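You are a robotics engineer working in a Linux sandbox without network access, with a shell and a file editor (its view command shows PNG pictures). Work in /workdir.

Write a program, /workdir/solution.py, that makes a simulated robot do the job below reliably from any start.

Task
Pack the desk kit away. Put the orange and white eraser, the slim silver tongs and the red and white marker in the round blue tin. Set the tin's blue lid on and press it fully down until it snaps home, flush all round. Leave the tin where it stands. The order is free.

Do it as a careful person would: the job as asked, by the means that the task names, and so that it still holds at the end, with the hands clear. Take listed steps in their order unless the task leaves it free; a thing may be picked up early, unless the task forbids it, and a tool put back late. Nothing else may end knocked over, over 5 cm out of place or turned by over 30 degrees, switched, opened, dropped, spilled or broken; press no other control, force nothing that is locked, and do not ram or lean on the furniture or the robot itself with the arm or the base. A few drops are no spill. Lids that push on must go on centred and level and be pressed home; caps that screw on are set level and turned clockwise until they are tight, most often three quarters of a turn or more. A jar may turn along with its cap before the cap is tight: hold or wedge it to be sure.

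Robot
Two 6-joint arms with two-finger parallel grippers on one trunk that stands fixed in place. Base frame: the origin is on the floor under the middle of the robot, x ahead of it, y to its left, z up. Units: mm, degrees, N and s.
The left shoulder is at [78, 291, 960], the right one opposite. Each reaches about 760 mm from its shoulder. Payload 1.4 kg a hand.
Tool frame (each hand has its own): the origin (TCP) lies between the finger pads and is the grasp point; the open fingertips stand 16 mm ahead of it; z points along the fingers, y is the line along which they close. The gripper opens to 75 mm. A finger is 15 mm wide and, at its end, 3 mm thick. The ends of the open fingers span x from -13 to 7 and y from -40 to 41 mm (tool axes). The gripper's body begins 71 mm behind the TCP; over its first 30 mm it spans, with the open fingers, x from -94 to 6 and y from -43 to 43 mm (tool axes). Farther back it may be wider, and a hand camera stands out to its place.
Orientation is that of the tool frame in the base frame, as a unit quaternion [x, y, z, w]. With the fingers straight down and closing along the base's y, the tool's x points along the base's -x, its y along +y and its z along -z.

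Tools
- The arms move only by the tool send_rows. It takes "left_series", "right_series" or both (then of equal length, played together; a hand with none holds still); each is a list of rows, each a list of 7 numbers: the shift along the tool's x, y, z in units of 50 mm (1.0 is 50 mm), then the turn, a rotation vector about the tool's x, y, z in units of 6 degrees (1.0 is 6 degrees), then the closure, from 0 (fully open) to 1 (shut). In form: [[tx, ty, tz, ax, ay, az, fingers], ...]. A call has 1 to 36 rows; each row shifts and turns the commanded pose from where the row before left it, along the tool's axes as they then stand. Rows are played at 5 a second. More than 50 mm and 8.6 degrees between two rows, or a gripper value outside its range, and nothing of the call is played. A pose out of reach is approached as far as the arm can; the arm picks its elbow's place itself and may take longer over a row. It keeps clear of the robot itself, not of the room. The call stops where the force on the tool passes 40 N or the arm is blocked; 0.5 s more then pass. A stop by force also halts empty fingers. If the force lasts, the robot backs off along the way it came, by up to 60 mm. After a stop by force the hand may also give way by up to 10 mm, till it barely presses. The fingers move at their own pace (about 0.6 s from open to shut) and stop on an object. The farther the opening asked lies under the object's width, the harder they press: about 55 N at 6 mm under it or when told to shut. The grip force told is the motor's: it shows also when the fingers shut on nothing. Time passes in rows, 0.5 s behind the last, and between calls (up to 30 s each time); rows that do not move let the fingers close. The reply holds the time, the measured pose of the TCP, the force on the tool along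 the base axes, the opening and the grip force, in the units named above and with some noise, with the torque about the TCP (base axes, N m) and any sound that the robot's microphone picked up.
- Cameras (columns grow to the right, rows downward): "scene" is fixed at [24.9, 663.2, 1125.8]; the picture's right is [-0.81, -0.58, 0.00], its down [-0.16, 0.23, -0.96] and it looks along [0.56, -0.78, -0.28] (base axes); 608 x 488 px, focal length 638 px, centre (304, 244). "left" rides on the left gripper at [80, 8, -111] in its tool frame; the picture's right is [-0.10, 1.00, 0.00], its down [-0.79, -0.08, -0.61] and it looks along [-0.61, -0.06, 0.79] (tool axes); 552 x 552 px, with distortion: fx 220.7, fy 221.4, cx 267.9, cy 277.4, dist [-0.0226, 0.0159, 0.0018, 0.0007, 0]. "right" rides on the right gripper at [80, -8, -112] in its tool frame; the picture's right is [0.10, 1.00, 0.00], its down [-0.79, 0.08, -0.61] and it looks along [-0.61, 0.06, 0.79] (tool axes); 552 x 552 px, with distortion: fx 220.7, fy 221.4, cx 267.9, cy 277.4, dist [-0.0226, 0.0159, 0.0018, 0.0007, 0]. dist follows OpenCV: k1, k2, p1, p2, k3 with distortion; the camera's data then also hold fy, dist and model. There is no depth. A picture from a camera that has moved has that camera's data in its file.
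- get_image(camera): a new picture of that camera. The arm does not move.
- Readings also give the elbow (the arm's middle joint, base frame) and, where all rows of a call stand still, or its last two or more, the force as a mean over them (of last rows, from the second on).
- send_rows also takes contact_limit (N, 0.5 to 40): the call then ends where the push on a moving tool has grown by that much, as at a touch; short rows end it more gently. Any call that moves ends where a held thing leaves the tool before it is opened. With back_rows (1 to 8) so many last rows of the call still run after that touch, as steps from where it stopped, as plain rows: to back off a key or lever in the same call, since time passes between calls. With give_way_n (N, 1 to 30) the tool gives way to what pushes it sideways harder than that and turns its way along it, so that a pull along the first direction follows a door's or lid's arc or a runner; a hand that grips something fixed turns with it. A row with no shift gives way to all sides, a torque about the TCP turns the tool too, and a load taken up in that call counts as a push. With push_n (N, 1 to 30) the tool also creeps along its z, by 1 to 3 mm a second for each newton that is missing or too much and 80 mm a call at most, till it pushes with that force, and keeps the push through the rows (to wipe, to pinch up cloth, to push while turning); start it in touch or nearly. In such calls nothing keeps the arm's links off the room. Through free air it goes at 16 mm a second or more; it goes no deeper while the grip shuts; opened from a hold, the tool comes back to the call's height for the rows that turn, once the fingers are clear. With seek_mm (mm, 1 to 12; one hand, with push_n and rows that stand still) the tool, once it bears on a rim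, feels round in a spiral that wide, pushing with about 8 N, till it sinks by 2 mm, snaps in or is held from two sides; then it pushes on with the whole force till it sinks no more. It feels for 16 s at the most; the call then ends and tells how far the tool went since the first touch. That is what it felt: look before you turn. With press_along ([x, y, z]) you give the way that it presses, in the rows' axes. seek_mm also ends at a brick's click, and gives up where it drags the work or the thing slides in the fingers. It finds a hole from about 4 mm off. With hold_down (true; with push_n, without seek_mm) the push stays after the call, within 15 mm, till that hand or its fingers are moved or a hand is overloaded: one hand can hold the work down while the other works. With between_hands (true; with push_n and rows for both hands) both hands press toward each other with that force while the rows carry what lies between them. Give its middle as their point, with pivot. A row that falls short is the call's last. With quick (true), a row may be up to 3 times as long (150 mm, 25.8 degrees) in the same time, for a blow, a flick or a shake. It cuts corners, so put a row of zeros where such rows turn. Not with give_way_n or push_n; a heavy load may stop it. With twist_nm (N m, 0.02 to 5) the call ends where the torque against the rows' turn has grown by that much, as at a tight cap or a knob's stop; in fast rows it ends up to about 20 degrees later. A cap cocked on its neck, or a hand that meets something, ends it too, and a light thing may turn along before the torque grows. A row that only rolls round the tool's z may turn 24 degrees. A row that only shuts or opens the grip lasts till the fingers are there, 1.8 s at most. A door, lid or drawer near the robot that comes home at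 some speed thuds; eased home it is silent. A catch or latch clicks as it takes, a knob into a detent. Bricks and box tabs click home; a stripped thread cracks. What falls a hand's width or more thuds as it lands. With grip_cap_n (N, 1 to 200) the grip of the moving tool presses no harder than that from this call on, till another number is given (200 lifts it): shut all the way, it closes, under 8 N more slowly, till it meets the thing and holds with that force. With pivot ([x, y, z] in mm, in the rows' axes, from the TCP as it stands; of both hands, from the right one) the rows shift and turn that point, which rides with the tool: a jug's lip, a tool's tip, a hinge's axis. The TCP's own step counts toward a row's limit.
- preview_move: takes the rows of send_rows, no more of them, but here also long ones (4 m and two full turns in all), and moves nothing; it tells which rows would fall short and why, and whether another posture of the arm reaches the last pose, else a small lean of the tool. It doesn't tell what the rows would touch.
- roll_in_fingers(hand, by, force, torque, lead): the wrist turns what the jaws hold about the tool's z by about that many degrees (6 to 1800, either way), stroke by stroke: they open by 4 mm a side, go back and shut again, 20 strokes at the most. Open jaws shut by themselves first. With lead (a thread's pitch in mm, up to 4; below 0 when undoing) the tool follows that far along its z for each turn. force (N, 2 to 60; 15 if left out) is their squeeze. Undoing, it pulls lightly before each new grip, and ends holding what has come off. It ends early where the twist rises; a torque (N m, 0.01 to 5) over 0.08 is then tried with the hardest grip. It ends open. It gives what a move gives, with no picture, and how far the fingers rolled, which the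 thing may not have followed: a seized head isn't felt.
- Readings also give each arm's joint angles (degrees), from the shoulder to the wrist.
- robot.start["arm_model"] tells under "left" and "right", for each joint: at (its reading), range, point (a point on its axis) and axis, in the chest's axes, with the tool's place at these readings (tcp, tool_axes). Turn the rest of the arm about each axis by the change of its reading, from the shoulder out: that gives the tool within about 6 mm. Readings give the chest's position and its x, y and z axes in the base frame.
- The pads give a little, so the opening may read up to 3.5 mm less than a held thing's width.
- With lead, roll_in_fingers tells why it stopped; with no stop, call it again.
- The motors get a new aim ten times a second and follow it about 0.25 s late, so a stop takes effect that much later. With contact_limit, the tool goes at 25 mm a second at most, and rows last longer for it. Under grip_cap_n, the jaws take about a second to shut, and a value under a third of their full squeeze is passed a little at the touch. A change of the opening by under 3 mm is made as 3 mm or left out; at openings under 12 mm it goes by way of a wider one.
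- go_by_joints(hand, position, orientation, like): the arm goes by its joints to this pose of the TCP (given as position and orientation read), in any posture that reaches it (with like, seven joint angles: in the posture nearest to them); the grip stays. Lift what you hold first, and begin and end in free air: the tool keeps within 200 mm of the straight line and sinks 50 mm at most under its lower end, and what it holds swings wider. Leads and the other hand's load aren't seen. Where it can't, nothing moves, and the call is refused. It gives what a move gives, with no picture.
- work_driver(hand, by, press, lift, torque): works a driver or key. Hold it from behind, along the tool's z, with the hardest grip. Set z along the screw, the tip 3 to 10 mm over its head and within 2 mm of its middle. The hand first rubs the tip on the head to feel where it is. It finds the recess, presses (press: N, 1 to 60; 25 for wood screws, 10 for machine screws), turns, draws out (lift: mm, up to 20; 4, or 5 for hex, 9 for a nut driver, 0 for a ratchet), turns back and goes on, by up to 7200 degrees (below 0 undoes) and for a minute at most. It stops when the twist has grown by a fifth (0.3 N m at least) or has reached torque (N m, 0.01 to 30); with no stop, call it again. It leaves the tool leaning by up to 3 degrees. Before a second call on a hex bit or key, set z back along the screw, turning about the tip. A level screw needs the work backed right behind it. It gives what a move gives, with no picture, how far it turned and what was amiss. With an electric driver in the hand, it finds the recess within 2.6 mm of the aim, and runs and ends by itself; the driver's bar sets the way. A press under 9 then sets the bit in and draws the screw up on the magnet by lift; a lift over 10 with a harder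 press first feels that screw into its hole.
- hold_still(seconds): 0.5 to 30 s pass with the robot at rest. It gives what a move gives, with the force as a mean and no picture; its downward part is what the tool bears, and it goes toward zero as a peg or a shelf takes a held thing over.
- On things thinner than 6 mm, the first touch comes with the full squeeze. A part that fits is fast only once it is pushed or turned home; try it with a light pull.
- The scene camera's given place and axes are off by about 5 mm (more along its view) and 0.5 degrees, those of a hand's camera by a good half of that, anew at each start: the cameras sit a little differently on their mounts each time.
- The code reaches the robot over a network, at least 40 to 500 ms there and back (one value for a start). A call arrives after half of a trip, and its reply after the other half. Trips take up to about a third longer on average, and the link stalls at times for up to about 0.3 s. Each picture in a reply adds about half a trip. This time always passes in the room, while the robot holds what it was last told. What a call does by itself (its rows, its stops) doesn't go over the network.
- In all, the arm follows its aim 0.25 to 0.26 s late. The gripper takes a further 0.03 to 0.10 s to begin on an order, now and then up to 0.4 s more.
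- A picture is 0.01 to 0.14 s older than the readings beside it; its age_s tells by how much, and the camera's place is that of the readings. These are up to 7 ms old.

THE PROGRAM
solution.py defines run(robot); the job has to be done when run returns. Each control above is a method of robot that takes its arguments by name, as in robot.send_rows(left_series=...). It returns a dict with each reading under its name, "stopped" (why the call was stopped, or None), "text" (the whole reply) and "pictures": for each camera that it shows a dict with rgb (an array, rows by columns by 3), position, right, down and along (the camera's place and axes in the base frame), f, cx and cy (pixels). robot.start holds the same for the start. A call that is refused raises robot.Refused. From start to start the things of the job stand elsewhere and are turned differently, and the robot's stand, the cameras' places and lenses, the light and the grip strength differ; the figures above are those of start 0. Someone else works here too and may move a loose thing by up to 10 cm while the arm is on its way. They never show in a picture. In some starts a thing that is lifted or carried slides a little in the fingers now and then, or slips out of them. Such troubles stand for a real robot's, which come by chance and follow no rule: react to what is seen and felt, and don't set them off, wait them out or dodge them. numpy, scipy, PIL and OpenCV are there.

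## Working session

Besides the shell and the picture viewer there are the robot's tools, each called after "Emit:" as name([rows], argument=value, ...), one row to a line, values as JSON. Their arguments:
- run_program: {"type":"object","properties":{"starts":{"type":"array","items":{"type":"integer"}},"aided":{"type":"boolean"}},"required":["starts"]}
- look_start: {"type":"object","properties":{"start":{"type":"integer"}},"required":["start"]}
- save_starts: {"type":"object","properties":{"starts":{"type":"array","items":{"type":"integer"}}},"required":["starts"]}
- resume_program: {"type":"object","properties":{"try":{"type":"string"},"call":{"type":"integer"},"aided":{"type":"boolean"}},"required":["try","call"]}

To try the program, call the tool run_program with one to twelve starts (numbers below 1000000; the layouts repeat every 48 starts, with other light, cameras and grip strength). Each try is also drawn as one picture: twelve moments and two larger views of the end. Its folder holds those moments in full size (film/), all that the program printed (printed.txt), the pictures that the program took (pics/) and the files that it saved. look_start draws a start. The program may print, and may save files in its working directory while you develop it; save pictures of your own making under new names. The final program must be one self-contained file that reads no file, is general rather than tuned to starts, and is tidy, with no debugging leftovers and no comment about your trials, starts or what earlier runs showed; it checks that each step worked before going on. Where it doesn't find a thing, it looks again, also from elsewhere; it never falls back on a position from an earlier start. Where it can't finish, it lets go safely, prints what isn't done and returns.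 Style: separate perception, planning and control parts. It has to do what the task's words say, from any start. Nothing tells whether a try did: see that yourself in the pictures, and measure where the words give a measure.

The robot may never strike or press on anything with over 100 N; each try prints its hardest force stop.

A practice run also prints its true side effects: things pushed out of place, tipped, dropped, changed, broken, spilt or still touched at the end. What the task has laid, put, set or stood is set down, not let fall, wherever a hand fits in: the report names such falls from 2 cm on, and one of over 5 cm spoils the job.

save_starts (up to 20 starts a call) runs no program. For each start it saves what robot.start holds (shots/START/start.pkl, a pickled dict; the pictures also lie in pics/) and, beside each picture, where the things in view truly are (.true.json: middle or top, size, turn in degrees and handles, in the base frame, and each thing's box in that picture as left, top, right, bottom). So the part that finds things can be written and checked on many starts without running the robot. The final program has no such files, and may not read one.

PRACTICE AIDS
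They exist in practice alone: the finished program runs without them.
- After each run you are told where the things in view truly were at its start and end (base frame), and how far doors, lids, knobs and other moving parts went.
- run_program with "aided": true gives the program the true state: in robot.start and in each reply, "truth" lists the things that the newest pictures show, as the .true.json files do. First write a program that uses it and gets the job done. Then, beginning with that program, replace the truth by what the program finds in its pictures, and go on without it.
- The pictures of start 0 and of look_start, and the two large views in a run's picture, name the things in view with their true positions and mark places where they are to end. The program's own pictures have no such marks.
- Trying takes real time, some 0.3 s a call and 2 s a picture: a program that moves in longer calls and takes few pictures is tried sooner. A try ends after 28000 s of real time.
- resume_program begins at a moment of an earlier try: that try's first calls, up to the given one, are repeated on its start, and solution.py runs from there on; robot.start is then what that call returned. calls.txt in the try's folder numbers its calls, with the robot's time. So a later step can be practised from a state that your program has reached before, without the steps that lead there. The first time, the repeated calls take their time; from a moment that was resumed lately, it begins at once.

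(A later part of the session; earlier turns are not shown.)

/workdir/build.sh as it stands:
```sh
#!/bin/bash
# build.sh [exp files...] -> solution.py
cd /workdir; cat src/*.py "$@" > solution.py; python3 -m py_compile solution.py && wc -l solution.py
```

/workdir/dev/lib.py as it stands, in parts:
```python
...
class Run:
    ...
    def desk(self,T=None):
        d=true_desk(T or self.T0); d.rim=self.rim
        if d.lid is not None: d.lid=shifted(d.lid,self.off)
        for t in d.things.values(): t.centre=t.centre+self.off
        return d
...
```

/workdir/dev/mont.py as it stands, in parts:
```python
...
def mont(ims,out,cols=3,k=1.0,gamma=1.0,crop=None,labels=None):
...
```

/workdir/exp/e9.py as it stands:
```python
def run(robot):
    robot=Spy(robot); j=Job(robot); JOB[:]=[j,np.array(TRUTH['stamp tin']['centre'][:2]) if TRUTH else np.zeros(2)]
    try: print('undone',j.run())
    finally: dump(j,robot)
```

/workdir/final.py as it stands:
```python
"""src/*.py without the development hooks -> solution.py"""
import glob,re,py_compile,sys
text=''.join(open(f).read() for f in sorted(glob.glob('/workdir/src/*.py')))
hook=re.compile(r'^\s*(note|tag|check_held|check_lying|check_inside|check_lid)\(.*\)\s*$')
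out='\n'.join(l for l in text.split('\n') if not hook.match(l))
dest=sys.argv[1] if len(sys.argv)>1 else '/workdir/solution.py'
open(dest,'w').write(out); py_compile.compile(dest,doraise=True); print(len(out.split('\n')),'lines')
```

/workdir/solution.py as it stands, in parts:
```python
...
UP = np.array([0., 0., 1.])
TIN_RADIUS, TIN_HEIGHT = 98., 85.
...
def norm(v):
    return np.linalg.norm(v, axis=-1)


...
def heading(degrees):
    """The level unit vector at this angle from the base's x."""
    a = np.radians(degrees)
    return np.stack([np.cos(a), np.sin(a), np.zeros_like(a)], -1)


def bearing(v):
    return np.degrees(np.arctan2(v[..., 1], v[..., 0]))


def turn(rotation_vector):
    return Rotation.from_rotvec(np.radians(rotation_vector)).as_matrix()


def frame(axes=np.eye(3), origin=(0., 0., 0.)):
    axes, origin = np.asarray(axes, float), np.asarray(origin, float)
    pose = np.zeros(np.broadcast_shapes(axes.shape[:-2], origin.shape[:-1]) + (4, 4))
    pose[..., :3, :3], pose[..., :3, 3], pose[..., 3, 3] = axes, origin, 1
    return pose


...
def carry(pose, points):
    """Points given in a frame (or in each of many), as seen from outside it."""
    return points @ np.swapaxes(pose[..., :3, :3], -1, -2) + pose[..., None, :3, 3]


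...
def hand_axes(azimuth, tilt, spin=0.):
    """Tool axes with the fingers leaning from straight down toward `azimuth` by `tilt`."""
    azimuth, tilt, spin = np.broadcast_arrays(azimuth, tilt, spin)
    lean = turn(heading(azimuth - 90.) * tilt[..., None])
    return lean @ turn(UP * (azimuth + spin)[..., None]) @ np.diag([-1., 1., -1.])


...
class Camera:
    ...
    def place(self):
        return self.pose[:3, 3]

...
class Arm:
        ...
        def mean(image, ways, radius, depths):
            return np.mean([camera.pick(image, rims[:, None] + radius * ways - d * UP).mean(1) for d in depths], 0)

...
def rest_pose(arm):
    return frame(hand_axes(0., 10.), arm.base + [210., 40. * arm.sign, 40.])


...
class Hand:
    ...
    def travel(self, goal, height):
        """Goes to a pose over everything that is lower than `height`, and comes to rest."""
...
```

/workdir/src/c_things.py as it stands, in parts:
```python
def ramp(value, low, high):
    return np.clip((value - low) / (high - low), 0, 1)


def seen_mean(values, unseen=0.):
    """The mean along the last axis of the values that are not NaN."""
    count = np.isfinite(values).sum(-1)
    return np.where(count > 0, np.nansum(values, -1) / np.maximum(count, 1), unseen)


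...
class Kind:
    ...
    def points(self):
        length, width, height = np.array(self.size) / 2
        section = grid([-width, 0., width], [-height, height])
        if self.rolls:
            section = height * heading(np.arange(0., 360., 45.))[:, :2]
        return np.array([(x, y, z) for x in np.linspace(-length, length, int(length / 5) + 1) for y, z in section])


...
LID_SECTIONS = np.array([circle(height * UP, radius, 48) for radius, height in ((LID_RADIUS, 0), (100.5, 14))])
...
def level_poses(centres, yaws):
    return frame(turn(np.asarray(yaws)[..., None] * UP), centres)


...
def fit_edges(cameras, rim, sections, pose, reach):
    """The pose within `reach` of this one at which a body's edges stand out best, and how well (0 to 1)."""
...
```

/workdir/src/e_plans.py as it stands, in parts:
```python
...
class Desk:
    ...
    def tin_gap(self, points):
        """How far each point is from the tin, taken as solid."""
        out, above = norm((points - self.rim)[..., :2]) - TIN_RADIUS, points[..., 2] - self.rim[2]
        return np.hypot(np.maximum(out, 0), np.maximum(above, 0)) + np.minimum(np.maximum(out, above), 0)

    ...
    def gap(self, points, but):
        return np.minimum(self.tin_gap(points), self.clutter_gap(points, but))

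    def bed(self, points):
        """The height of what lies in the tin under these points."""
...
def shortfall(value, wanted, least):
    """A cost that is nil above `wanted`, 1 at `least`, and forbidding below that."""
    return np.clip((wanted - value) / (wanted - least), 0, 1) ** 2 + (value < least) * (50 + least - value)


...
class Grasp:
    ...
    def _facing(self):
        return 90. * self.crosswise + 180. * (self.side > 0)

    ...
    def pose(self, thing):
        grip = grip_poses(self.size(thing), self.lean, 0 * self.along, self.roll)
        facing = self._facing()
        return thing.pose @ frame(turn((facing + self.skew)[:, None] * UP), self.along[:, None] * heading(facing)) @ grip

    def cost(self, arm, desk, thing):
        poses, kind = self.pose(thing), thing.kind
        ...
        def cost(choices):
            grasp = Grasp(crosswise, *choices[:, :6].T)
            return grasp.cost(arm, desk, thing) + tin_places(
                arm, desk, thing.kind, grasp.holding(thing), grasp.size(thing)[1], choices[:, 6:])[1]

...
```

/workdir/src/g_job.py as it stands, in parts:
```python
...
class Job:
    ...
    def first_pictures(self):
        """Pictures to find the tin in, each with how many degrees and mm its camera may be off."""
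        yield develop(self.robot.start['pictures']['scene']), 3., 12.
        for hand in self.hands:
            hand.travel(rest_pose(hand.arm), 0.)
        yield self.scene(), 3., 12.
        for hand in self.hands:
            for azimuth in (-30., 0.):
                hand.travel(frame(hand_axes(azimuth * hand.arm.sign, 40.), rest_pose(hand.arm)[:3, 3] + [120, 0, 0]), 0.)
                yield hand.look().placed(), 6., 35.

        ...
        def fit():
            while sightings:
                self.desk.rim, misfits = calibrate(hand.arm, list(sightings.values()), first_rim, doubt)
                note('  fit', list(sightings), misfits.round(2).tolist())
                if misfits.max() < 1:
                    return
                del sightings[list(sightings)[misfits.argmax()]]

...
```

```bash
cd /workdir; awk 'length>120{print FILENAME":"FNR": "$0}' src/*.py | grep -v "note("; grep -n "kind" src/g_job.py | grep -n "def " ; sed -n '/def calibrate(self/,/def learn/p' /tmp/sol.py
```

```text
src/c_things.py:119:     outer = [spine * [1, 0, 0] + across[:, None] * offsets[..., None] for offsets in (extents.max(2) + 4, extents.min(2) - 4)]
src/c_things.py:128:         terms = [seen_mean(ramp((on - beside).mean(-1), .03, .25)), seen_mean(ramp(on[..., 0] - on[..., 2], .4, .2)) ** 2]
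src/c_things.py:167:     faces = np.vstack([[axis @ (sections[0, 0] - eye) > 0] * count, facing, [axis @ (eye - sections[-1, 0]) > 0] * count])
src/c_things.py:309:     top, foot = ((camera.place + rays * (height - camera.place[2]) - rim)[..., :2] for height in (rim[2], rim[2] - TIN_HEIGHT))
src/c_things.py:340:     seen, contrast = max((fit_edges([camera], desk.rim, LID_SECTIONS, guess, (16, 16, 0, 0, 0, 0)) for guess in (lid, found)),
src/e_plans.py:56:         return np.hypot(np.abs(norm((points - self.rim)[..., :2]) - 97), np.maximum(points[..., 2] - self.rim[2], 0)) - 1
src/e_plans.py:186:         return thing.pose @ frame(turn((facing + self.skew)[:, None] * UP), self.along[:, None] * heading(facing)) @ grip
src/e_plans.py:198:         cost[worth] += (2 * shortfall(desk.gap(cloud, kind).min(1), 14, 3) + 4 * ramp(desk.tin_gap(turned).min(1), 2, -8)
src/e_plans.py:231:     under = desk.bed(carry(level_poses(lying[:, :3, 3], bearing(lying[:, :3, 0])), np.c_[side * along, across, 0 * along]))
src/e_plans.py:348:     """How a fingertip best makes a thing easier to take: the arm, its pose, its stroke, and the cost of that and the grasp."""
src/g_job.py:65:                 hand.travel(frame(hand_axes(azimuth * hand.arm.sign, 40.), rest_pose(hand.arm)[:3, 3] + [120, 0, 0]), 0.)
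5:145:    def is_in_tin(self, kind):
8:154:    def search_near(self, kind, place):
12:164:    def search_widely(self, kind):
17:175:    def find(self, kind):
27:288:    def lay_in_tin(self, hand, kind, holding):
32:311:    def pack(self, kind):
    def calibrate(self, hand, doubt):
        """Learns the arm's errors, and the rim's place within `doubt`, from views of the rim; returns the views."""
        views, sightings, first_rim = [], {}, self.desk.rim

        def sight(index, degrees):
            traced = trace_rim(views[index].placed(), self.desk.rim, degrees)
            if traced:
                sightings[index] = views[index], traced[0]

        def fit():
            while sightings:
                self.desk.rim, misfits = calibrate(hand.arm, list(sightings.values()), first_rim, doubt)
                if misfits.max() < 1:
                    return
                del sightings[list(sightings)[misfits.argmax()]]

        for further, spin_by in ((0, 0), (40, 12)):
            for distance, tilt, swing, spin in TIN_VIEWS:
                views.append(self.look_at(hand, self.desk.rim, distance + further, tilt, swing, spin + spin_by))
                sight(len(views) - 1, 9. if sightings else 15.)
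                fit()
            hand.arm.mount_shift = mount_shift(views)
            fit()
            for index in range(len(views)):
                sight(index, 4.)
            fit()
            if len(sightings) >= 6:
                return [view.placed() for view in views]
        raise Trouble(f'the {hand.side} camera does not show the rim well enough')

    def learn_the_desk(self):
```

```bash
cd /workdir; python3 - <<'EOF'
def sub(f,a,b,n=1):
    s=open(f).read(); assert s.count(a)==n,(f,a,s.count(a)); open(f,'w').write(s.replace(a,b))
c,e,g='src/c_things.py','src/e_plans.py','src/g_job.py'
sub(c,'''    outer = [spine * [1, 0, 0] + across[:, None] * offsets[..., None] for offsets in (extents.max(2) + 4, extents.min(2) - 4)]
''','''    outer = [spine * [1, 0, 0] + across[:, None] * offsets[..., None]
             for offsets in (extents.max(2) + 4, extents.min(2) - 4)]
''')
sub(c,'''        terms = [seen_mean(ramp((on - beside).mean(-1), .03, .25)), seen_mean(ramp(on[..., 0] - on[..., 2], .4, .2)) ** 2]
''','''        terms = [seen_mean(ramp((on - beside).mean(-1), .03, .25)),
                 seen_mean(ramp(on[..., 0] - on[..., 2], .4, .2)) ** 2]
''')
sub(c,'''    faces = np.vstack([[axis @ (sections[0, 0] - eye) > 0] * count, facing, [axis @ (eye - sections[-1, 0]) > 0] * count])
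''','''    first_end, last_end = axis @ (sections[0, 0] - eye) > 0, axis @ (eye - sections[-1, 0]) > 0
    faces = np.vstack([[first_end] * count, facing, [last_end] * count])
''')
sub(c,'''    top, foot = ((camera.place + rays * (height - camera.place[2]) - rim)[..., :2] for height in (rim[2], rim[2] - TIN_HEIGHT))
''','''    top, foot = ((camera.place + rays * (height - camera.place[2]) - rim)[..., :2]
                 for height in (rim[2], rim[2] - TIN_HEIGHT))
''')
sub(c,'''    seen, contrast = max((fit_edges([camera], desk.rim, LID_SECTIONS, guess, (16, 16, 0, 0, 0, 0)) for guess in (lid, found)),
                         key=lambda fit: fit[1])
''','''    fits = [fit_edges([camera], desk.rim, LID_SECTIONS, guess, (16, 16, 0, 0, 0, 0)) for guess in (lid, found)]
    seen, contrast = max(fits, key=lambda fit: fit[1])
''')
sub(e,'''        return np.hypot(np.abs(norm((points - self.rim)[..., :2]) - 97), np.maximum(points[..., 2] - self.rim[2], 0)) - 1
''','''        out, above = norm((points - self.rim)[..., :2]) - (TIN_RADIUS - 1), points[..., 2] - self.rim[2]
        return np.hypot(out, np.maximum(above, 0)) - 1
''')
sub(e,'''        facing = self._facing()
        return thing.pose @ frame(turn((facing + self.skew)[:, None] * UP), self.along[:, None] * heading(facing)) @ grip
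''','''        facing = self._facing()
        stance = frame(turn((facing + self.skew)[:, None] * UP), self.along[:, None] * heading(facing))
        return thing.pose @ stance @ grip
''')
sub(e,'''        cost[worth] += (2 * shortfall(desk.gap(cloud, kind).min(1), 14, 3) + 4 * ramp(desk.tin_gap(turned).min(1), 2, -8)
''','''        cost[worth] += (2 * shortfall(desk.gap(cloud, kind).min(1), 14, 3)
                        + 4 * ramp(desk.tin_gap(turned).min(1), 2, -8)
''')
sub(e,'''    under = desk.bed(carry(level_poses(lying[:, :3, 3], bearing(lying[:, :3, 0])), np.c_[side * along, across, 0 * along]))
''','''    level = level_poses(lying[:, :3, 3], bearing(lying[:, :3, 0]))
    under = desk.bed(carry(level, np.c_[side * along, across, 0 * along]))
''')
sub(e,'''    """How a fingertip best makes a thing easier to take: the arm, its pose, its stroke, and the cost of that and the grasp."""
''','''    """How a fingertip best makes a thing easier to take: arm, pose, stroke, and the cost of that and the grasp."""
''')
sub(g,'''            for azimuth in (-30., 0.):
                hand.travel(frame(hand_axes(azimuth * hand.arm.sign, 40.), rest_pose(hand.arm)[:3, 3] + [120, 0, 0]), 0.)
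''','''            ahead = rest_pose(hand.arm)[:3, 3] + [120, 0, 0]
            for azimuth in (-30., 0.):
                hand.travel(frame(hand_axes(azimuth * hand.arm.sign, 40.), ahead), 0.)
''')
EOF
python3 final.py; awk 'length>120{print FILENAME":"FNR": "length}' solution.py; grep -nE "#" solution.py | grep -v "# ====" | cut -c1-150
```

```text
1971 lines
18:# Geometry: frames, cameras and the arm
23:RIM_RADIUS = 97.8                       # of the bright line along the tin's top edge
171:    STRAIGHT = 13.8                     # the elbow's reading with the arm stretched
172:    PLAY = np.array([.08, .05, 0., 0., 0., 0.])     # how far each link trails its motor
173:    STIFFNESS = np.array([80., 80., 80., 10., 10., 10.])    # N m per radian
174:    # The usual size of each error and its spread: the six joint zeros, shift and lean of the
175:    # shoulder, shift and turn of the camera on its mount, and its lens's distortion.
186:        self.berth = 0.                 # how much wider of the robot's body it has turned out to need
237:        slip[..., 1] += .00031 * dot(out, 1.2 * elbow + wrist + .8 * hand - 3 * shoulder)     # sag
278:# Perception
538:    sections: np.ndarray                # its outline at each end and wherever its colour changes
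539:    colours: tuple                      # a colour's test and the stretch along x that has to pass it
540:    most_roll: float                    # how far the line of the fingers may slope when they take it
541:    most_skew: float                    # how far the closing fingers can turn it without riding over it
542:    easy_offset: float                  # how far from its middle it may well be held
567:KINDS = ERASER, TONGS, MARKER           # the one that rolls goes on top
568:# The lid, about its own z from the middle of its lower edge.
571:LID_DEPTH = 14.                         # of its lower edge under the rim, once it is home
824:        blue = np.maximum(blue, ramp(levels.min(-1), 5., 5.3) * (seen_mean(blue)[:, None] > .2))    # glare
844:# The hole punch that lives in the tin, in its own axes from the middle of the rim: its plate,
845:# and the outline of its head and lever, which rise along y.
863:# Planning
867:EMPTY = .5                              # fingers that read less than this hold nothing
868:# Sections of a finger, in tool axes: z, the x of its back edge, and its thickness.
951:EASY, INFEASIBLE = 1.5, 40.             # costs of a plan
953:LEVER_BERTH = 11.                       # around the free end of the punch's lever, which gives at a touch
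957:STAND_CORNER = np.array([165., 430., 865.])     # of the plate that the arms stand on
972:    lid: np.ndarray = None              # the pose of its lower edge, while it lies where it was last seen
1103:    crosswise: bool                     # by its ends, not by its sides
1107:    skew: np.ndarray                    # the closing fingers turn the thing by this much
1108:    side: np.ndarray                    # from which of its ends the hand comes
1368:# Control
1372:GENTLE = 2.5                            # mm a row, on the way to a touch
1390:    FRICTION = np.array([.15, .75, .4, .22, .25, .17])     # how far each joint trails its aim
1391:    STICKING = np.array([1., 4., 2., 1.5, 2., 1.])       # how fast that turns round with the joint
1398:        self.aim = self.q.copy()        # the commanded joint angles
1399:        self.lead = np.zeros(6)         # the part of aim - q that friction takes
1400:        self.droop = np.zeros(6)        # the part that stays whichever way a joint turns
1402:        self.load = NOTHING             # points of what it holds, in tool axes
1562:# The job
1565:# Views are given by distance, tilt, swing and spin. Between them, those of the tin turn every joint.
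1571:# Views of the table: the direction from the tin (0 is away from the robot), how far out, and spin.
1576:CARRYING_GRIP = 12.                     # a hard grip would shoot out a light thing that slides
1587:        self.contents = None            # the last maps of the tin's inside
1588:        self.place = None               # where the thing in work was last known to be
1590:    # Looking
1752:    # Packing
1849:    # The lid
1926:    # The whole
```

Emit:
run_program(starts=[1026,1027,1029,1030,1031,1032,1033,1034,1035,1036,1038,1039], aided=false)

```text
start 1026: the program ran to its end; ended at 452 s after 212 calls; force stops 0; side effects: none; picture: runs/038_start1026/film.png
truly, at the start (base frame, mm): eraser middle [433.0, -28.0, 731.0], turned -108.0 degrees; stamp tin middle [570.0, -80.0, 767.0], turned 180.0 degrees; stamp tongs middle [501.0, 198.0, 726.0], turned -99.0 degrees; marker pen middle [660.0, 214.0, 734.0], turned 133.0 degrees; lid middle [520.0, -320.0, 742.0], turned 180.0 degrees; hole punch lever middle [590.0, -70.0, 787.0], turned to -0.0 degrees (shut 0.0, open 16.0); hole punch middle [590.0, -80.0, 748.0], turned 180.0 degrees; stamp tongs leg middle [491.0, 199.0, 731.0], turned to -0.0 degrees (shut 0.0, open 4.0)
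truly, at the end (base frame, mm): eraser middle [568.0, -151.0, 735.0], turned 171.0 degrees; stamp tin middle [570.0, -80.0, 767.0], turned 180.0 degrees; stamp tongs middle [558.0, -121.0, 768.0], turned -98.0 degrees; marker pen middle [568.0, -138.0, 752.0], turned 177.0 degrees; lid middle [570.0, -80.0, 813.0], turned -154.0 degrees; stamp tongs leg middle [548.0, -120.0, 773.0], turned to -0.0 degrees (shut 0.0, open 4.0)
truly, parts that move: hole punch lever turns from 0 (shut) to 16 (open) degrees: -0 at the start, -0 to -0 on the way, -0 at the end; stamp tongs leg turns from 0 (shut) to 4 (open) degrees: -0 at the start, -0 to 1.6 on the way, -0 at the end
Done: the three things are in the tin and its lid is home.

start 1027: the program ran to its end; ended at 517 s after 247 calls; force stops 0; side effects: none; picture: runs/038_start1027/film.png
truly, at the start (base frame, mm): eraser middle [485.0, -105.0, 731.0], turned 129.0 degrees; stamp tin middle [626.0, -50.0, 767.0], turned 180.0 degrees; stamp tongs middle [456.0, 45.0, 726.0], turned -104.0 degrees; marker pen middle [519.0, 214.0, 734.0], turned 151.0 degrees; lid middle [576.0, -290.0, 742.0], turned 180.0 degrees; stamp tongs leg middle [446.0, 47.0, 731.0], turned to -0.0 degrees (shut 0.0, open 4.0); hole punch lever middle [646.0, -40.0, 787.0], turned to -0.0 degrees (shut 0.0, open 16.0); hole punch middle [646.0, -50.0, 748.0], turned 180.0 degrees
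truly, at the end (base frame, mm): eraser middle [563.0, -54.0, 748.0], turned 13.0 degrees; stamp tin middle [626.0, -50.0, 767.0], turned 180.0 degrees; stamp tongs middle [615.0, -92.0, 768.0], turned -101.0 degrees; marker pen middle [625.0, -93.0, 782.0], turned 177.0 degrees; lid middle [626.0, -50.0, 814.0], turned -157.0 degrees
truly, parts that move: stamp tongs leg turns from 0 (shut) to 4 (open) degrees: -0 at the start, -0 to 1.4 on the way, 0.4 at the end; hole punch lever turns from 0 (shut) to 16 (open) degrees: -0 at the start, -0 to -0 on the way, -0 at the end
marker: it slipped out of the fingers
Done: the three things are in the tin and its lid is home.

start 1029: the program ran to its end; ended at 510 s after 236 calls; force stops 0; side effects: none; picture: runs/038_start1029/film.png
truly, at the start (base frame, mm): eraser middle [462.0, -41.0, 731.0], turned -100.0 degrees; stamp tin middle [620.0, -3.0, 767.0], turned 180.0 degrees; stamp tongs middle [546.0, 217.0, 726.0], turned 142.0 degrees; marker pen middle [701.0, 266.0, 734.0], turned 33.0 degrees; lid middle [570.0, -243.0, 742.0], turned 180.0 degrees; stamp tongs leg middle [552.0, 225.0, 731.0], turned to -0.0 degrees (shut 0.0, open 4.0); hole punch lever middle [640.0, 7.0, 787.0], turned to -0.0 degrees (shut 0.0, open 16.0)
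truly, at the end (base frame, mm): eraser middle [639.0, -71.0, 735.0], turned -177.0 degrees; stamp tin middle [620.0, -3.0, 767.0], turned -180.0 degrees; stamp tongs middle [613.0, -41.0, 768.0], turned 85.0 degrees; marker pen middle [616.0, -60.0, 751.0], turned -4.0 degrees; lid middle [620.0, -3.0, 814.0], turned -159.0 degrees
truly, parts that move: stamp tongs leg turns from 0 (shut) to 4 (open) degrees: -0 at the start, -0 to 4 on the way, -0 at the end; hole punch lever turns from 0 (shut) to 16 (open) degrees: -0 at the start, -0 to -0 on the way, -0 at the end
tongs: the fingers did not close on it
Done: the three things are in the tin and its lid is home.

start 1030: the program ran to its end; ended at 466 s after 218 calls; force stops 0; side effects: none; picture: runs/038_start1030/film.png
truly, at the start (base frame, mm): eraser middle [423.0, -85.0, 731.0], turned 179.0 degrees; stamp tin middle [570.0, 4.0, 767.0], turned 180.0 degrees; stamp tongs middle [423.0, 173.0, 726.0], turned 9.0 degrees; marker pen middle [596.0, 194.0, 734.0], turned 53.0 degrees; lid middle [520.0, -236.0, 742.0], turned 180.0 degrees; stamp tongs leg middle [425.0, 163.0, 731.0], turned to -0.0 degrees (shut 0.0, open 4.0); hole punch lever middle [590.0, 14.0, 787.0], turned to -0.0 degrees (shut 0.0, open 16.0); hole punch middle [590.0, 4.0, 748.0], turned 180.0 degrees
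truly, at the end (base frame, mm): eraser middle [583.0, -72.0, 735.0], turned -169.0 degrees; stamp tin middle [570.0, 3.0, 767.0], turned -180.0 degrees; stamp tongs middle [575.0, -52.0, 737.0], turned 93.0 degrees; marker pen middle [573.0, -54.0, 751.0], turned 4.0 degrees; lid middle [570.0, 4.0, 814.0], turned -157.0 degrees
truly, parts that move: stamp tongs leg turns from 0 (shut) to 4 (open) degrees: -0 at the start, -0 to 0.2 on the way, 0.1 at the end; hole punch lever turns from 0 (shut) to 16 (open) degrees: -0 at the start, -0 to -0 on the way, -0 at the end
Done: the three things are in the tin and its lid is home.

start 1031: the program ran to its end; ended at 589 s after 268 calls; force stops 0; side effects: none; picture: runs/038_start1031/film.png
truly, at the start (base frame, mm): eraser middle [466.0, -12.0, 731.0], turned 5.0 degrees; stamp tin middle [611.0, 0.0, 767.0], turned 180.0 degrees; stamp tongs middle [466.0, 200.0, 726.0], turned 127.0 degrees; marker pen middle [583.0, 185.0, 734.0], turned 23.0 degrees; lid middle [561.0, -240.0, 742.0], turned 180.0 degrees; stamp tongs leg middle [474.0, 206.0, 731.0], turned to -0.0 degrees (shut 0.0, open 4.0); hole punch lever middle [631.0, 10.0, 787.0], turned to -0.0 degrees (shut 0.0, open 16.0); hole punch middle [631.0, 0.0, 748.0], turned 180.0 degrees
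truly, at the end (base frame, mm): stamp tin middle [611.0, 0.0, 767.0], turned 180.0 degrees; lid middle [612.0, 0.0, 814.0], turned -158.0 degrees
truly, parts that move: stamp tongs leg turns from 0 (shut) to 4 (open) degrees: -0 at the start, -0 to 0.3 on the way, 0.3 at the end; hole punch lever turns from 0 (shut) to 16 (open) degrees: -0 at the start, -0 to -0 on the way, -0 at the end
eraser: it slipped out of the fingers
marker: it slipped out of the fingers
Done: the three things are in the tin and its lid is home.

start 1032: the program ran to its end; ended at 421 s after 212 calls; force stops 0; side effects: none; picture: runs/038_start1032/film.png
truly, at the start (base frame, mm): eraser middle [413.0, 99.0, 731.0], turned 79.0 degrees; stamp tin middle [570.0, 49.0, 767.0], turned 180.0 degrees; stamp tongs middle [437.0, 248.0, 726.0], turned -137.0 degrees; marker pen middle [587.0, 242.0, 734.0], turned 141.0 degrees; lid middle [520.0, -191.0, 742.0], turned 180.0 degrees; stamp tongs leg middle [430.0, 255.0, 731.0], turned to -0.0 degrees (shut 0.0, open 4.0); hole punch lever middle [590.0, 59.0, 787.0], turned to -0.0 degrees (shut 0.0, open 16.0); hole punch middle [590.0, 49.0, 748.0], turned 180.0 degrees
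truly, at the end (base frame, mm): stamp tin middle [570.0, 49.0, 767.0], turned 180.0 degrees; lid middle [570.0, 49.0, 814.0], turned -158.0 degrees
truly, parts that move: stamp tongs leg turns from 0 (shut) to 4 (open) degrees: -0 at the start, -0 to 0.1 on the way, -0 at the end; hole punch lever turns from 0 (shut) to 16 (open) degrees: -0 at the start, -0 to -0 on the way, -0 at the end
Done: the three things are in the tin and its lid is home.

start 1033: the program ran to its end; ended at 989 s after 572 calls; force stops 0; side effects: none; picture: runs/038_start1033/film.png
truly, at the start (base frame, mm): eraser middle [425.0, -51.0, 731.0], turned -175.0 degrees; stamp tin middle [570.0, 48.0, 767.0], turned 180.0 degrees; stamp tongs middle [416.0, 247.0, 726.0], turned 10.0 degrees; marker pen middle [526.0, 249.0, 734.0], turned -62.0 degrees; lid middle [520.0, -192.0, 742.0], turned 180.0 degrees; stamp tongs leg middle [418.0, 237.0, 731.0], turned to -0.0 degrees (shut 0.0, open 4.0); hole punch lever middle [590.0, 58.0, 787.0], turned to -0.0 degrees (shut 0.0, open 16.0); hole punch middle [590.0, 48.0, 748.0], turned 180.0 degrees
truly, at the end (base frame, mm): stamp tin middle [571.0, 48.0, 767.0], turned 180.0 degrees; lid middle [566.0, 50.0, 821.0], turned -164.0 degrees
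truly, parts that move: stamp tongs leg turns from 0 (shut) to 4 (open) degrees: -0 at the start, -0 to 3.8 on the way, -0 at the end; hole punch lever turns from 0 (shut) to 16 (open) degrees: -0 at the start, -0 to -0 on the way, -0 at the end
lid: it is not flush all round
lid: it is not flush all round
lid: it is not flush all round
lid: it is not flush all round
lid: it is not flush all round
lid: it is not flush all round
lid: it is not flush all round
lid: it is not flush all round
lid: it is not flush all round
Not done: lid not home

start 1034: the program ran to its end; ended at 437 s after 244 calls; force stops 2, the hardest at 40 N; side effects: none; picture: runs/038_start1034/film.png
truly, at the start (base frame, mm): eraser middle [433.0, -99.0, 731.0], turned 64.0 degrees; stamp tin middle [570.0, -108.0, 767.0], turned 180.0 degrees; stamp tongs middle [441.0, 141.0, 726.0], turned 114.0 degrees; marker pen middle [583.0, 71.0, 734.0], turned 151.0 degrees; lid middle [520.0, -348.0, 742.0], turned 180.0 degrees; stamp tongs leg middle [450.0, 145.0, 731.0], turned to -0.0 degrees (shut 0.0, open 4.0); hole punch lever middle [590.0, -98.0, 787.0], turned to -0.0 degrees (shut 0.0, open 16.0); hole punch middle [590.0, -108.0, 748.0], turned 180.0 degrees
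truly, at the end (base frame, mm): eraser middle [506.0, -132.0, 735.0], turned -72.0 degrees; stamp tin middle [568.0, -109.0, 767.0], turned 180.0 degrees; stamp tongs middle [557.0, -174.0, 740.0], turned -100.0 degrees; marker pen middle [570.0, -167.0, 753.0], turned -178.0 degrees; lid middle [569.0, -109.0, 814.0], turned -153.0 degrees; stamp tongs leg middle [567.0, -174.0, 735.0], turned to 0.1 degrees (shut 0.0, open 4.0)
truly, parts that move: stamp tongs leg turns from 0 (shut) to 4 (open) degrees: -0 at the start, -0 to 0.7 on the way, 0.1 at the end; hole punch lever turns from 0 (shut) to 16 (open) degrees: -0 at the start, -0 to -0 on the way, -0 at the end
tongs: the left arm was stopped on its way (stopped in row 18 (left hand): the arm was blocked (hand on the other arm); the commanded pose is now the measured one)
tongs: the right arm was stopped on its way (stopped in row 10 (right hand): the force on the tool passed its limit at 40 N (the readings are from after the stop) (hand on the other arm); the commanded pose is now the measured one)
tongs: the right arm was stopped on its way (stopped in row 7 (left hand): the force on the tool passed its limit at 40 N (the readings are from after the stop) (hand on the other arm); the commanded pose is now the measured one)
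Done: the three things are in the tin and its lid is home.

start 1035: the program ran to its end; ended at 500 s after 242 calls; force stops 1, the hardest at 40 N; side effects: none; picture: runs/038_start1035/film.png
truly, at the start (base frame, mm): eraser middle [376.0, -96.0, 731.0], turned 96.0 degrees; stamp tin middle [568.0, -50.0, 767.0], turned 180.0 degrees; stamp tongs middle [404.0, 206.0, 726.0], turned 64.0 degrees; marker pen middle [531.0, 209.0, 734.0], turned 40.0 degrees; lid middle [518.0, -290.0, 742.0], turned 180.0 degrees; stamp tongs leg middle [413.0, 201.0, 731.0], turned to -0.0 degrees (shut 0.0, open 4.0); hole punch lever middle [588.0, -40.0, 787.0], turned to -0.0 degrees (shut 0.0, open 16.0); hole punch middle [588.0, -50.0, 748.0], turned 180.0 degrees
truly, at the end (base frame, mm): eraser middle [576.0, -117.0, 735.0], turned 174.0 degrees; stamp tin middle [568.0, -50.0, 767.0], turned 180.0 degrees; stamp tongs middle [555.0, -113.0, 745.0], turned -102.0 degrees; marker pen middle [569.0, -104.0, 752.0], turned -2.0 degrees; lid middle [568.0, -50.0, 814.0], turned -157.0 degrees
truly, parts that move: stamp tongs leg turns from 0 (shut) to 4 (open) degrees: -0 at the start, -0 to 2.2 on the way, 0.1 at the end; hole punch lever turns from 0 (shut) to 16 (open) degrees: -0 at the start, -0 to -0 on the way, -0 at the end
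Done: the three things are in the tin and its lid is home.

start 1036: the program ran to its end; ended at 438 s after 203 calls; force stops 0; side effects: none; picture: runs/038_start1036/film.png
truly, at the start (base frame, mm): eraser middle [440.0, 16.0, 731.0], turned -4.0 degrees; stamp tin middle [608.0, 50.0, 767.0], turned 180.0 degrees; stamp tongs middle [458.0, 317.0, 726.0], turned -73.0 degrees; marker pen middle [683.0, 228.0, 734.0], turned -3.0 degrees; lid middle [558.0, -190.0, 742.0], turned 180.0 degrees; stamp tongs leg middle [448.0, 314.0, 731.0], turned to -0.0 degrees (shut 0.0, open 4.0); hole punch lever middle [628.0, 60.0, 787.0], turned to -0.0 degrees (shut 0.0, open 16.0); hole punch middle [628.0, 50.0, 748.0], turned 180.0 degrees
truly, at the end (base frame, mm): stamp tin middle [608.0, 50.0, 767.0], turned 180.0 degrees; lid middle [608.0, 50.0, 814.0], turned -160.0 degrees
truly, parts that move: stamp tongs leg turns from 0 (shut) to 4 (open) degrees: -0 at the start, -0 to 4 on the way, 0.3 at the end; hole punch lever turns from 0 (shut) to 16 (open) degrees: -0 at the start, -0 to -0 on the way, -0 at the end
Done: the three things are in the tin and its lid is home.

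start 1038: the program ran to its end; ended at 405 s after 208 calls; force stops 0; side effects: none; picture: runs/038_start1038/film.png
truly, at the start (base frame, mm): eraser middle [427.0, 61.0, 731.0], turned 64.0 degrees; stamp tin middle [570.0, 118.0, 767.0], turned 180.0 degrees; stamp tongs middle [470.0, 288.0, 726.0], turned 180.0 degrees; marker pen middle [658.0, 305.0, 734.0], turned -42.0 degrees; lid middle [520.0, -122.0, 742.0], turned 180.0 degrees; stamp tongs leg middle [470.0, 298.0, 731.0], turned to -0.0 degrees (shut 0.0, open 4.0); hole punch lever middle [590.0, 128.0, 787.0], turned to -0.0 degrees (shut 0.0, open 16.0); hole punch middle [590.0, 118.0, 748.0], turned 180.0 degrees
truly, at the end (base frame, mm): stamp tin middle [570.0, 118.0, 767.0], turned 180.0 degrees; lid middle [570.0, 118.0, 813.0], turned -157.0 degrees
truly, parts that move: stamp tongs leg turns from 0 (shut) to 4 (open) degrees: -0 at the start, -0 to 2.2 on the way, 0.4 at the end; hole punch lever turns from 0 (shut) to 16 (open) degrees: -0 at the start, -0 to -0 on the way, -0 at the end
Done: the three things are in the tin and its lid is home.

start 1039: the program ran to its end; ended at 440 s after 223 calls; force stops 0; side effects: none; picture: runs/038_start1039/film.png
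truly, at the start (base frame, mm): eraser middle [462.0, 1.0, 731.0], turned -146.0 degrees; stamp tin middle [629.0, 0.0, 767.0], turned 180.0 degrees; stamp tongs middle [619.0, 212.0, 726.0], turned -29.0 degrees; marker pen middle [736.0, 256.0, 734.0], turned 43.0 degrees; lid middle [579.0, -240.0, 742.0], turned 180.0 degrees; stamp tongs leg middle [614.0, 203.0, 731.0], turned to -0.0 degrees (shut 0.0, open 4.0); hole punch lever middle [649.0, 10.0, 787.0], turned to -0.0 degrees (shut 0.0, open 16.0)
truly, at the end (base frame, mm): stamp tin middle [629.0, 0.0, 767.0], turned 180.0 degrees; lid middle [629.0, 0.0, 813.0], turned -159.0 degrees
truly, parts that move: stamp tongs leg turns from 0 (shut) to 4 (open) degrees: -0 at the start, -0 to 4 on the way, 0.3 at the end; hole punch lever turns from 0 (shut) to 16 (open) degrees: -0 at the start, -0 to -0 on the way, -0 at the end
Done: the three things are in the tin and its lid is home.
```

View /workdir/runs/038_start1033/film.png

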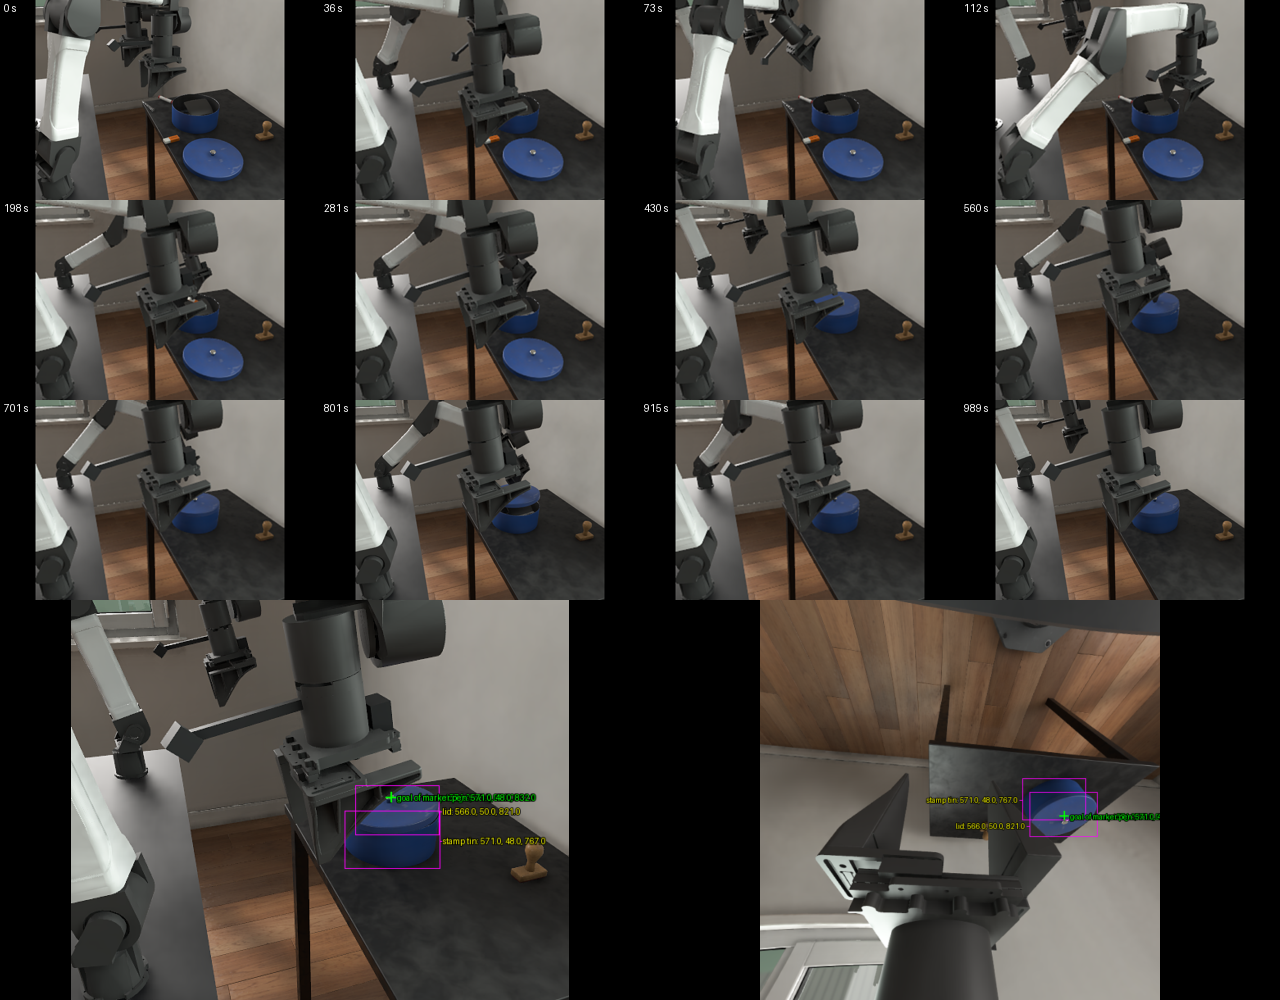

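```bash
cd /workdir; ls runs/038_start1033/pics | grep png | tr '\n' ' '; echo; grep -v -E "send_rows$|get_image$" runs/038_start103[345]/calls.txt | head -20; cat dev/mont.py
```

```text
000_left.png 000_right.png 000_scene.png 006_left.png 010_left.png 014_left.png 018_left.png 021_left.png 025_left.png 029_left.png 032_left.png 037_left.png 040_left.png 044_left.png 051_right.png 055_right.png 058_right.png 062_right.png 065_right.png 069_right.png 073_right.png 077_right.png 081_right.png 085_right.png 089_scene.png 092_left.png 096_left.png 101_left.png 125_left.png 129_left.png 134_left.png 158_left.png 161_left.png 166_left.png 190_left.png 194_left.png 200_right.png 209_scene.png 239_left.png 242_left.png 245_left.png 252_left.png 258_scene.png 286_left.png 289_left.png 292_left.png 299_left.png 305_scene.png 335_left.png 338_left.png 341_left.png 347_left.png 354_scene.png 381_left.png 384_left.png 387_left.png 393_left.png 399_scene.png 426_left.png 429_left.png 432_left.png 438_left.png 446_scene.png 472_left.png 476_left.png 479_left.png 485_left.png 492_scene.png 518_left.png 521_left.png 524_left.png 531_left.png 537_scene.png 563_left.png 566_left.png 569_left.png 576_left.png 582_scene.png 608_left.png 611_left.png 614_left.png 
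import sys,cv2,numpy as np
def mont(ims,out,cols=3,k=1.0,gamma=1.0,crop=None,labels=None):
    L=[]
    for i,a in enumerate(ims):
        if isinstance(a,str): 
            lab=a.split('/')[-1]; a=cv2.imread(a)
        else: lab=str(i); a=np.ascontiguousarray(a[...,::-1])
        if labels: lab=labels[i]
        if crop: a=a[crop[1]:crop[3],crop[0]:crop[2]]
        a=(255*(a/255.)**gamma).astype('uint8')
        a=cv2.resize(a,None,fx=k,fy=k,interpolation=cv2.INTER_CUBIC if k>1 else cv2.INTER_AREA)
        cv2.putText(a,lab,(4,14),0,0.45,(0,255,0),1); L.append(a)
    h=max(a.shape[0] for a in L); w=max(a.shape[1] for a in L)
    im=np.zeros((h*((len(L)+cols-1)//cols),w*cols,3),'uint8')
    for i,a in enumerate(L): im[h*(i//cols):h*(i//cols)+a.shape[0],w*(i%cols):w*(i%cols)+a.shape[1]]=a
    cv2.imwrite(out,im)
```

```bash
cd /workdir/dev; python3 - <<'EOF'
from mont import mont
p='/workdir/runs/038_start1033/pics/'
mont([p+n+'_left.png' for n in ('125','129','158','161','190','194','239','242','245')],'/tmp/m.png',cols=3,k=1.5,gamma=.7,crop=(130,60,420,330))
EOF
```

```text
(no output)
```

View /tmp/m.png

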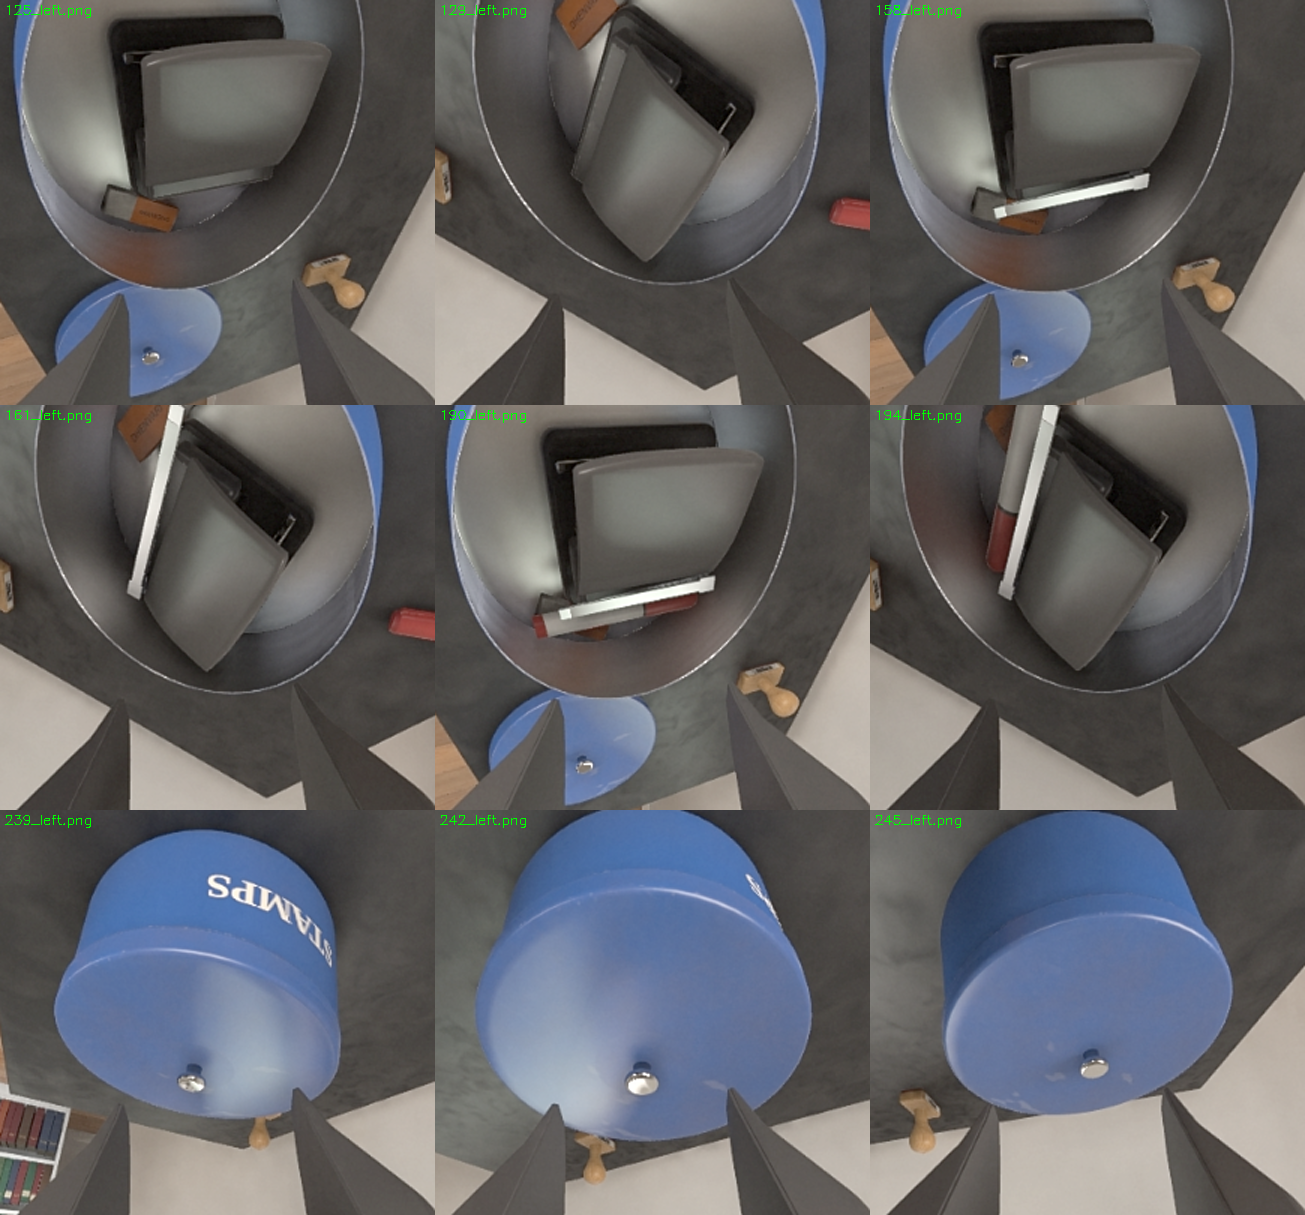

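```bash
cd /workdir; cp solution.py final_v1.py; ./build.sh exp/log.py exp/e9.py
```

```text
2085 solution.py
```

Emit:
run_program(starts=[1033,1034,1035], aided=true)

```text
start 1033: the program ran to its end; ended at 485 s after 237 calls; force stops 0; side effects: none; picture: runs/039_start1033/film.png
truly, at the start (base frame, mm): eraser middle [425.0, -51.0, 731.0], turned -175.0 degrees; stamp tin middle [570.0, 48.0, 767.0], turned 180.0 degrees; stamp tongs middle [416.0, 247.0, 726.0], turned 10.0 degrees; marker pen middle [526.0, 249.0, 734.0], turned -62.0 degrees; lid middle [520.0, -192.0, 742.0], turned 180.0 degrees; stamp tongs leg middle [418.0, 237.0, 731.0], turned to -0.0 degrees (shut 0.0, open 4.0); hole punch lever middle [590.0, 58.0, 787.0], turned to -0.0 degrees (shut 0.0, open 16.0); hole punch middle [590.0, 48.0, 748.0], turned 180.0 degrees
truly, at the end (base frame, mm): stamp tin middle [570.0, 47.0, 767.0], turned -180.0 degrees; lid middle [570.0, 47.0, 814.0], turned -159.0 degrees
truly, parts that move: stamp tongs leg turns from 0 (shut) to 4 (open) degrees: -0 at the start, -0 to 4 on the way, 0.5 at the end; hole punch lever turns from 0 (shut) to 16 (open) degrees: -0 at the start, -0 to -0 on the way, -0 at the end
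tongs: the fingers did not close on it
undone []

start 1034: the program ran to its end; ended at 418 s after 229 calls; force stops 0; side effects: none; picture: runs/039_start1034/film.png
truly, at the start (base frame, mm): eraser middle [433.0, -99.0, 731.0], turned 64.0 degrees; stamp tin middle [570.0, -108.0, 767.0], turned 180.0 degrees; stamp tongs middle [441.0, 141.0, 726.0], turned 114.0 degrees; marker pen middle [583.0, 71.0, 734.0], turned 151.0 degrees; lid middle [520.0, -348.0, 742.0], turned 180.0 degrees; stamp tongs leg middle [450.0, 145.0, 731.0], turned to -0.0 degrees (shut 0.0, open 4.0); hole punch lever middle [590.0, -98.0, 787.0], turned to -0.0 degrees (shut 0.0, open 16.0); hole punch middle [590.0, -108.0, 748.0], turned 180.0 degrees
truly, at the end (base frame, mm): eraser middle [578.0, -183.0, 740.0], turned -6.0 degrees; stamp tin middle [570.0, -108.0, 767.0], turned 180.0 degrees; stamp tongs middle [557.0, -169.0, 734.0], turned 174.0 degrees; marker pen middle [570.0, -166.0, 753.0], turned 180.0 degrees; lid middle [570.0, -108.0, 813.0], turned -153.0 degrees; hole punch lever middle [590.0, -98.0, 787.0], turned to -0.0 degrees (shut 0.0, open 16.0)
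truly, parts that move: stamp tongs leg turns from 0 (shut) to 4 (open) degrees: -0 at the start, -0 to 1.3 on the way, -0 at the end; hole punch lever turns from 0 (shut) to 16 (open) degrees: -0 at the start, -0 to -0 on the way, -0 at the end
undone []

start 1035: the program ran to its end; ended at 440 s after 244 calls; force stops 0; side effects: none; picture: runs/039_start1035/film.png
truly, at the start (base frame, mm): eraser middle [376.0, -96.0, 731.0], turned 96.0 degrees; stamp tin middle [568.0, -50.0, 767.0], turned 180.0 degrees; stamp tongs middle [404.0, 206.0, 726.0], turned 64.0 degrees; marker pen middle [531.0, 209.0, 734.0], turned 40.0 degrees; lid middle [518.0, -290.0, 742.0], turned 180.0 degrees; stamp tongs leg middle [413.0, 201.0, 731.0], turned to -0.0 degrees (shut 0.0, open 4.0); hole punch lever middle [588.0, -40.0, 787.0], turned to -0.0 degrees (shut 0.0, open 16.0); hole punch middle [588.0, -50.0, 748.0], turned 180.0 degrees
truly, at the end (base frame, mm): eraser middle [580.0, -118.0, 735.0], turned 177.0 degrees; stamp tin middle [568.0, -50.0, 767.0], turned 180.0 degrees; stamp tongs middle [564.0, -95.0, 768.0], turned 98.0 degrees; marker pen middle [561.0, -84.0, 779.0], turned 7.0 degrees; lid middle [568.0, -50.0, 814.0], turned -158.0 degrees
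truly, parts that move: stamp tongs leg turns from 0 (shut) to 4 (open) degrees: -0 at the start, -0 to 4 on the way, 0.1 at the end; hole punch lever turns from 0 (shut) to 16 (open) degrees: -0 at the start, -0 to -0 on the way, -0 at the end
undone []
```

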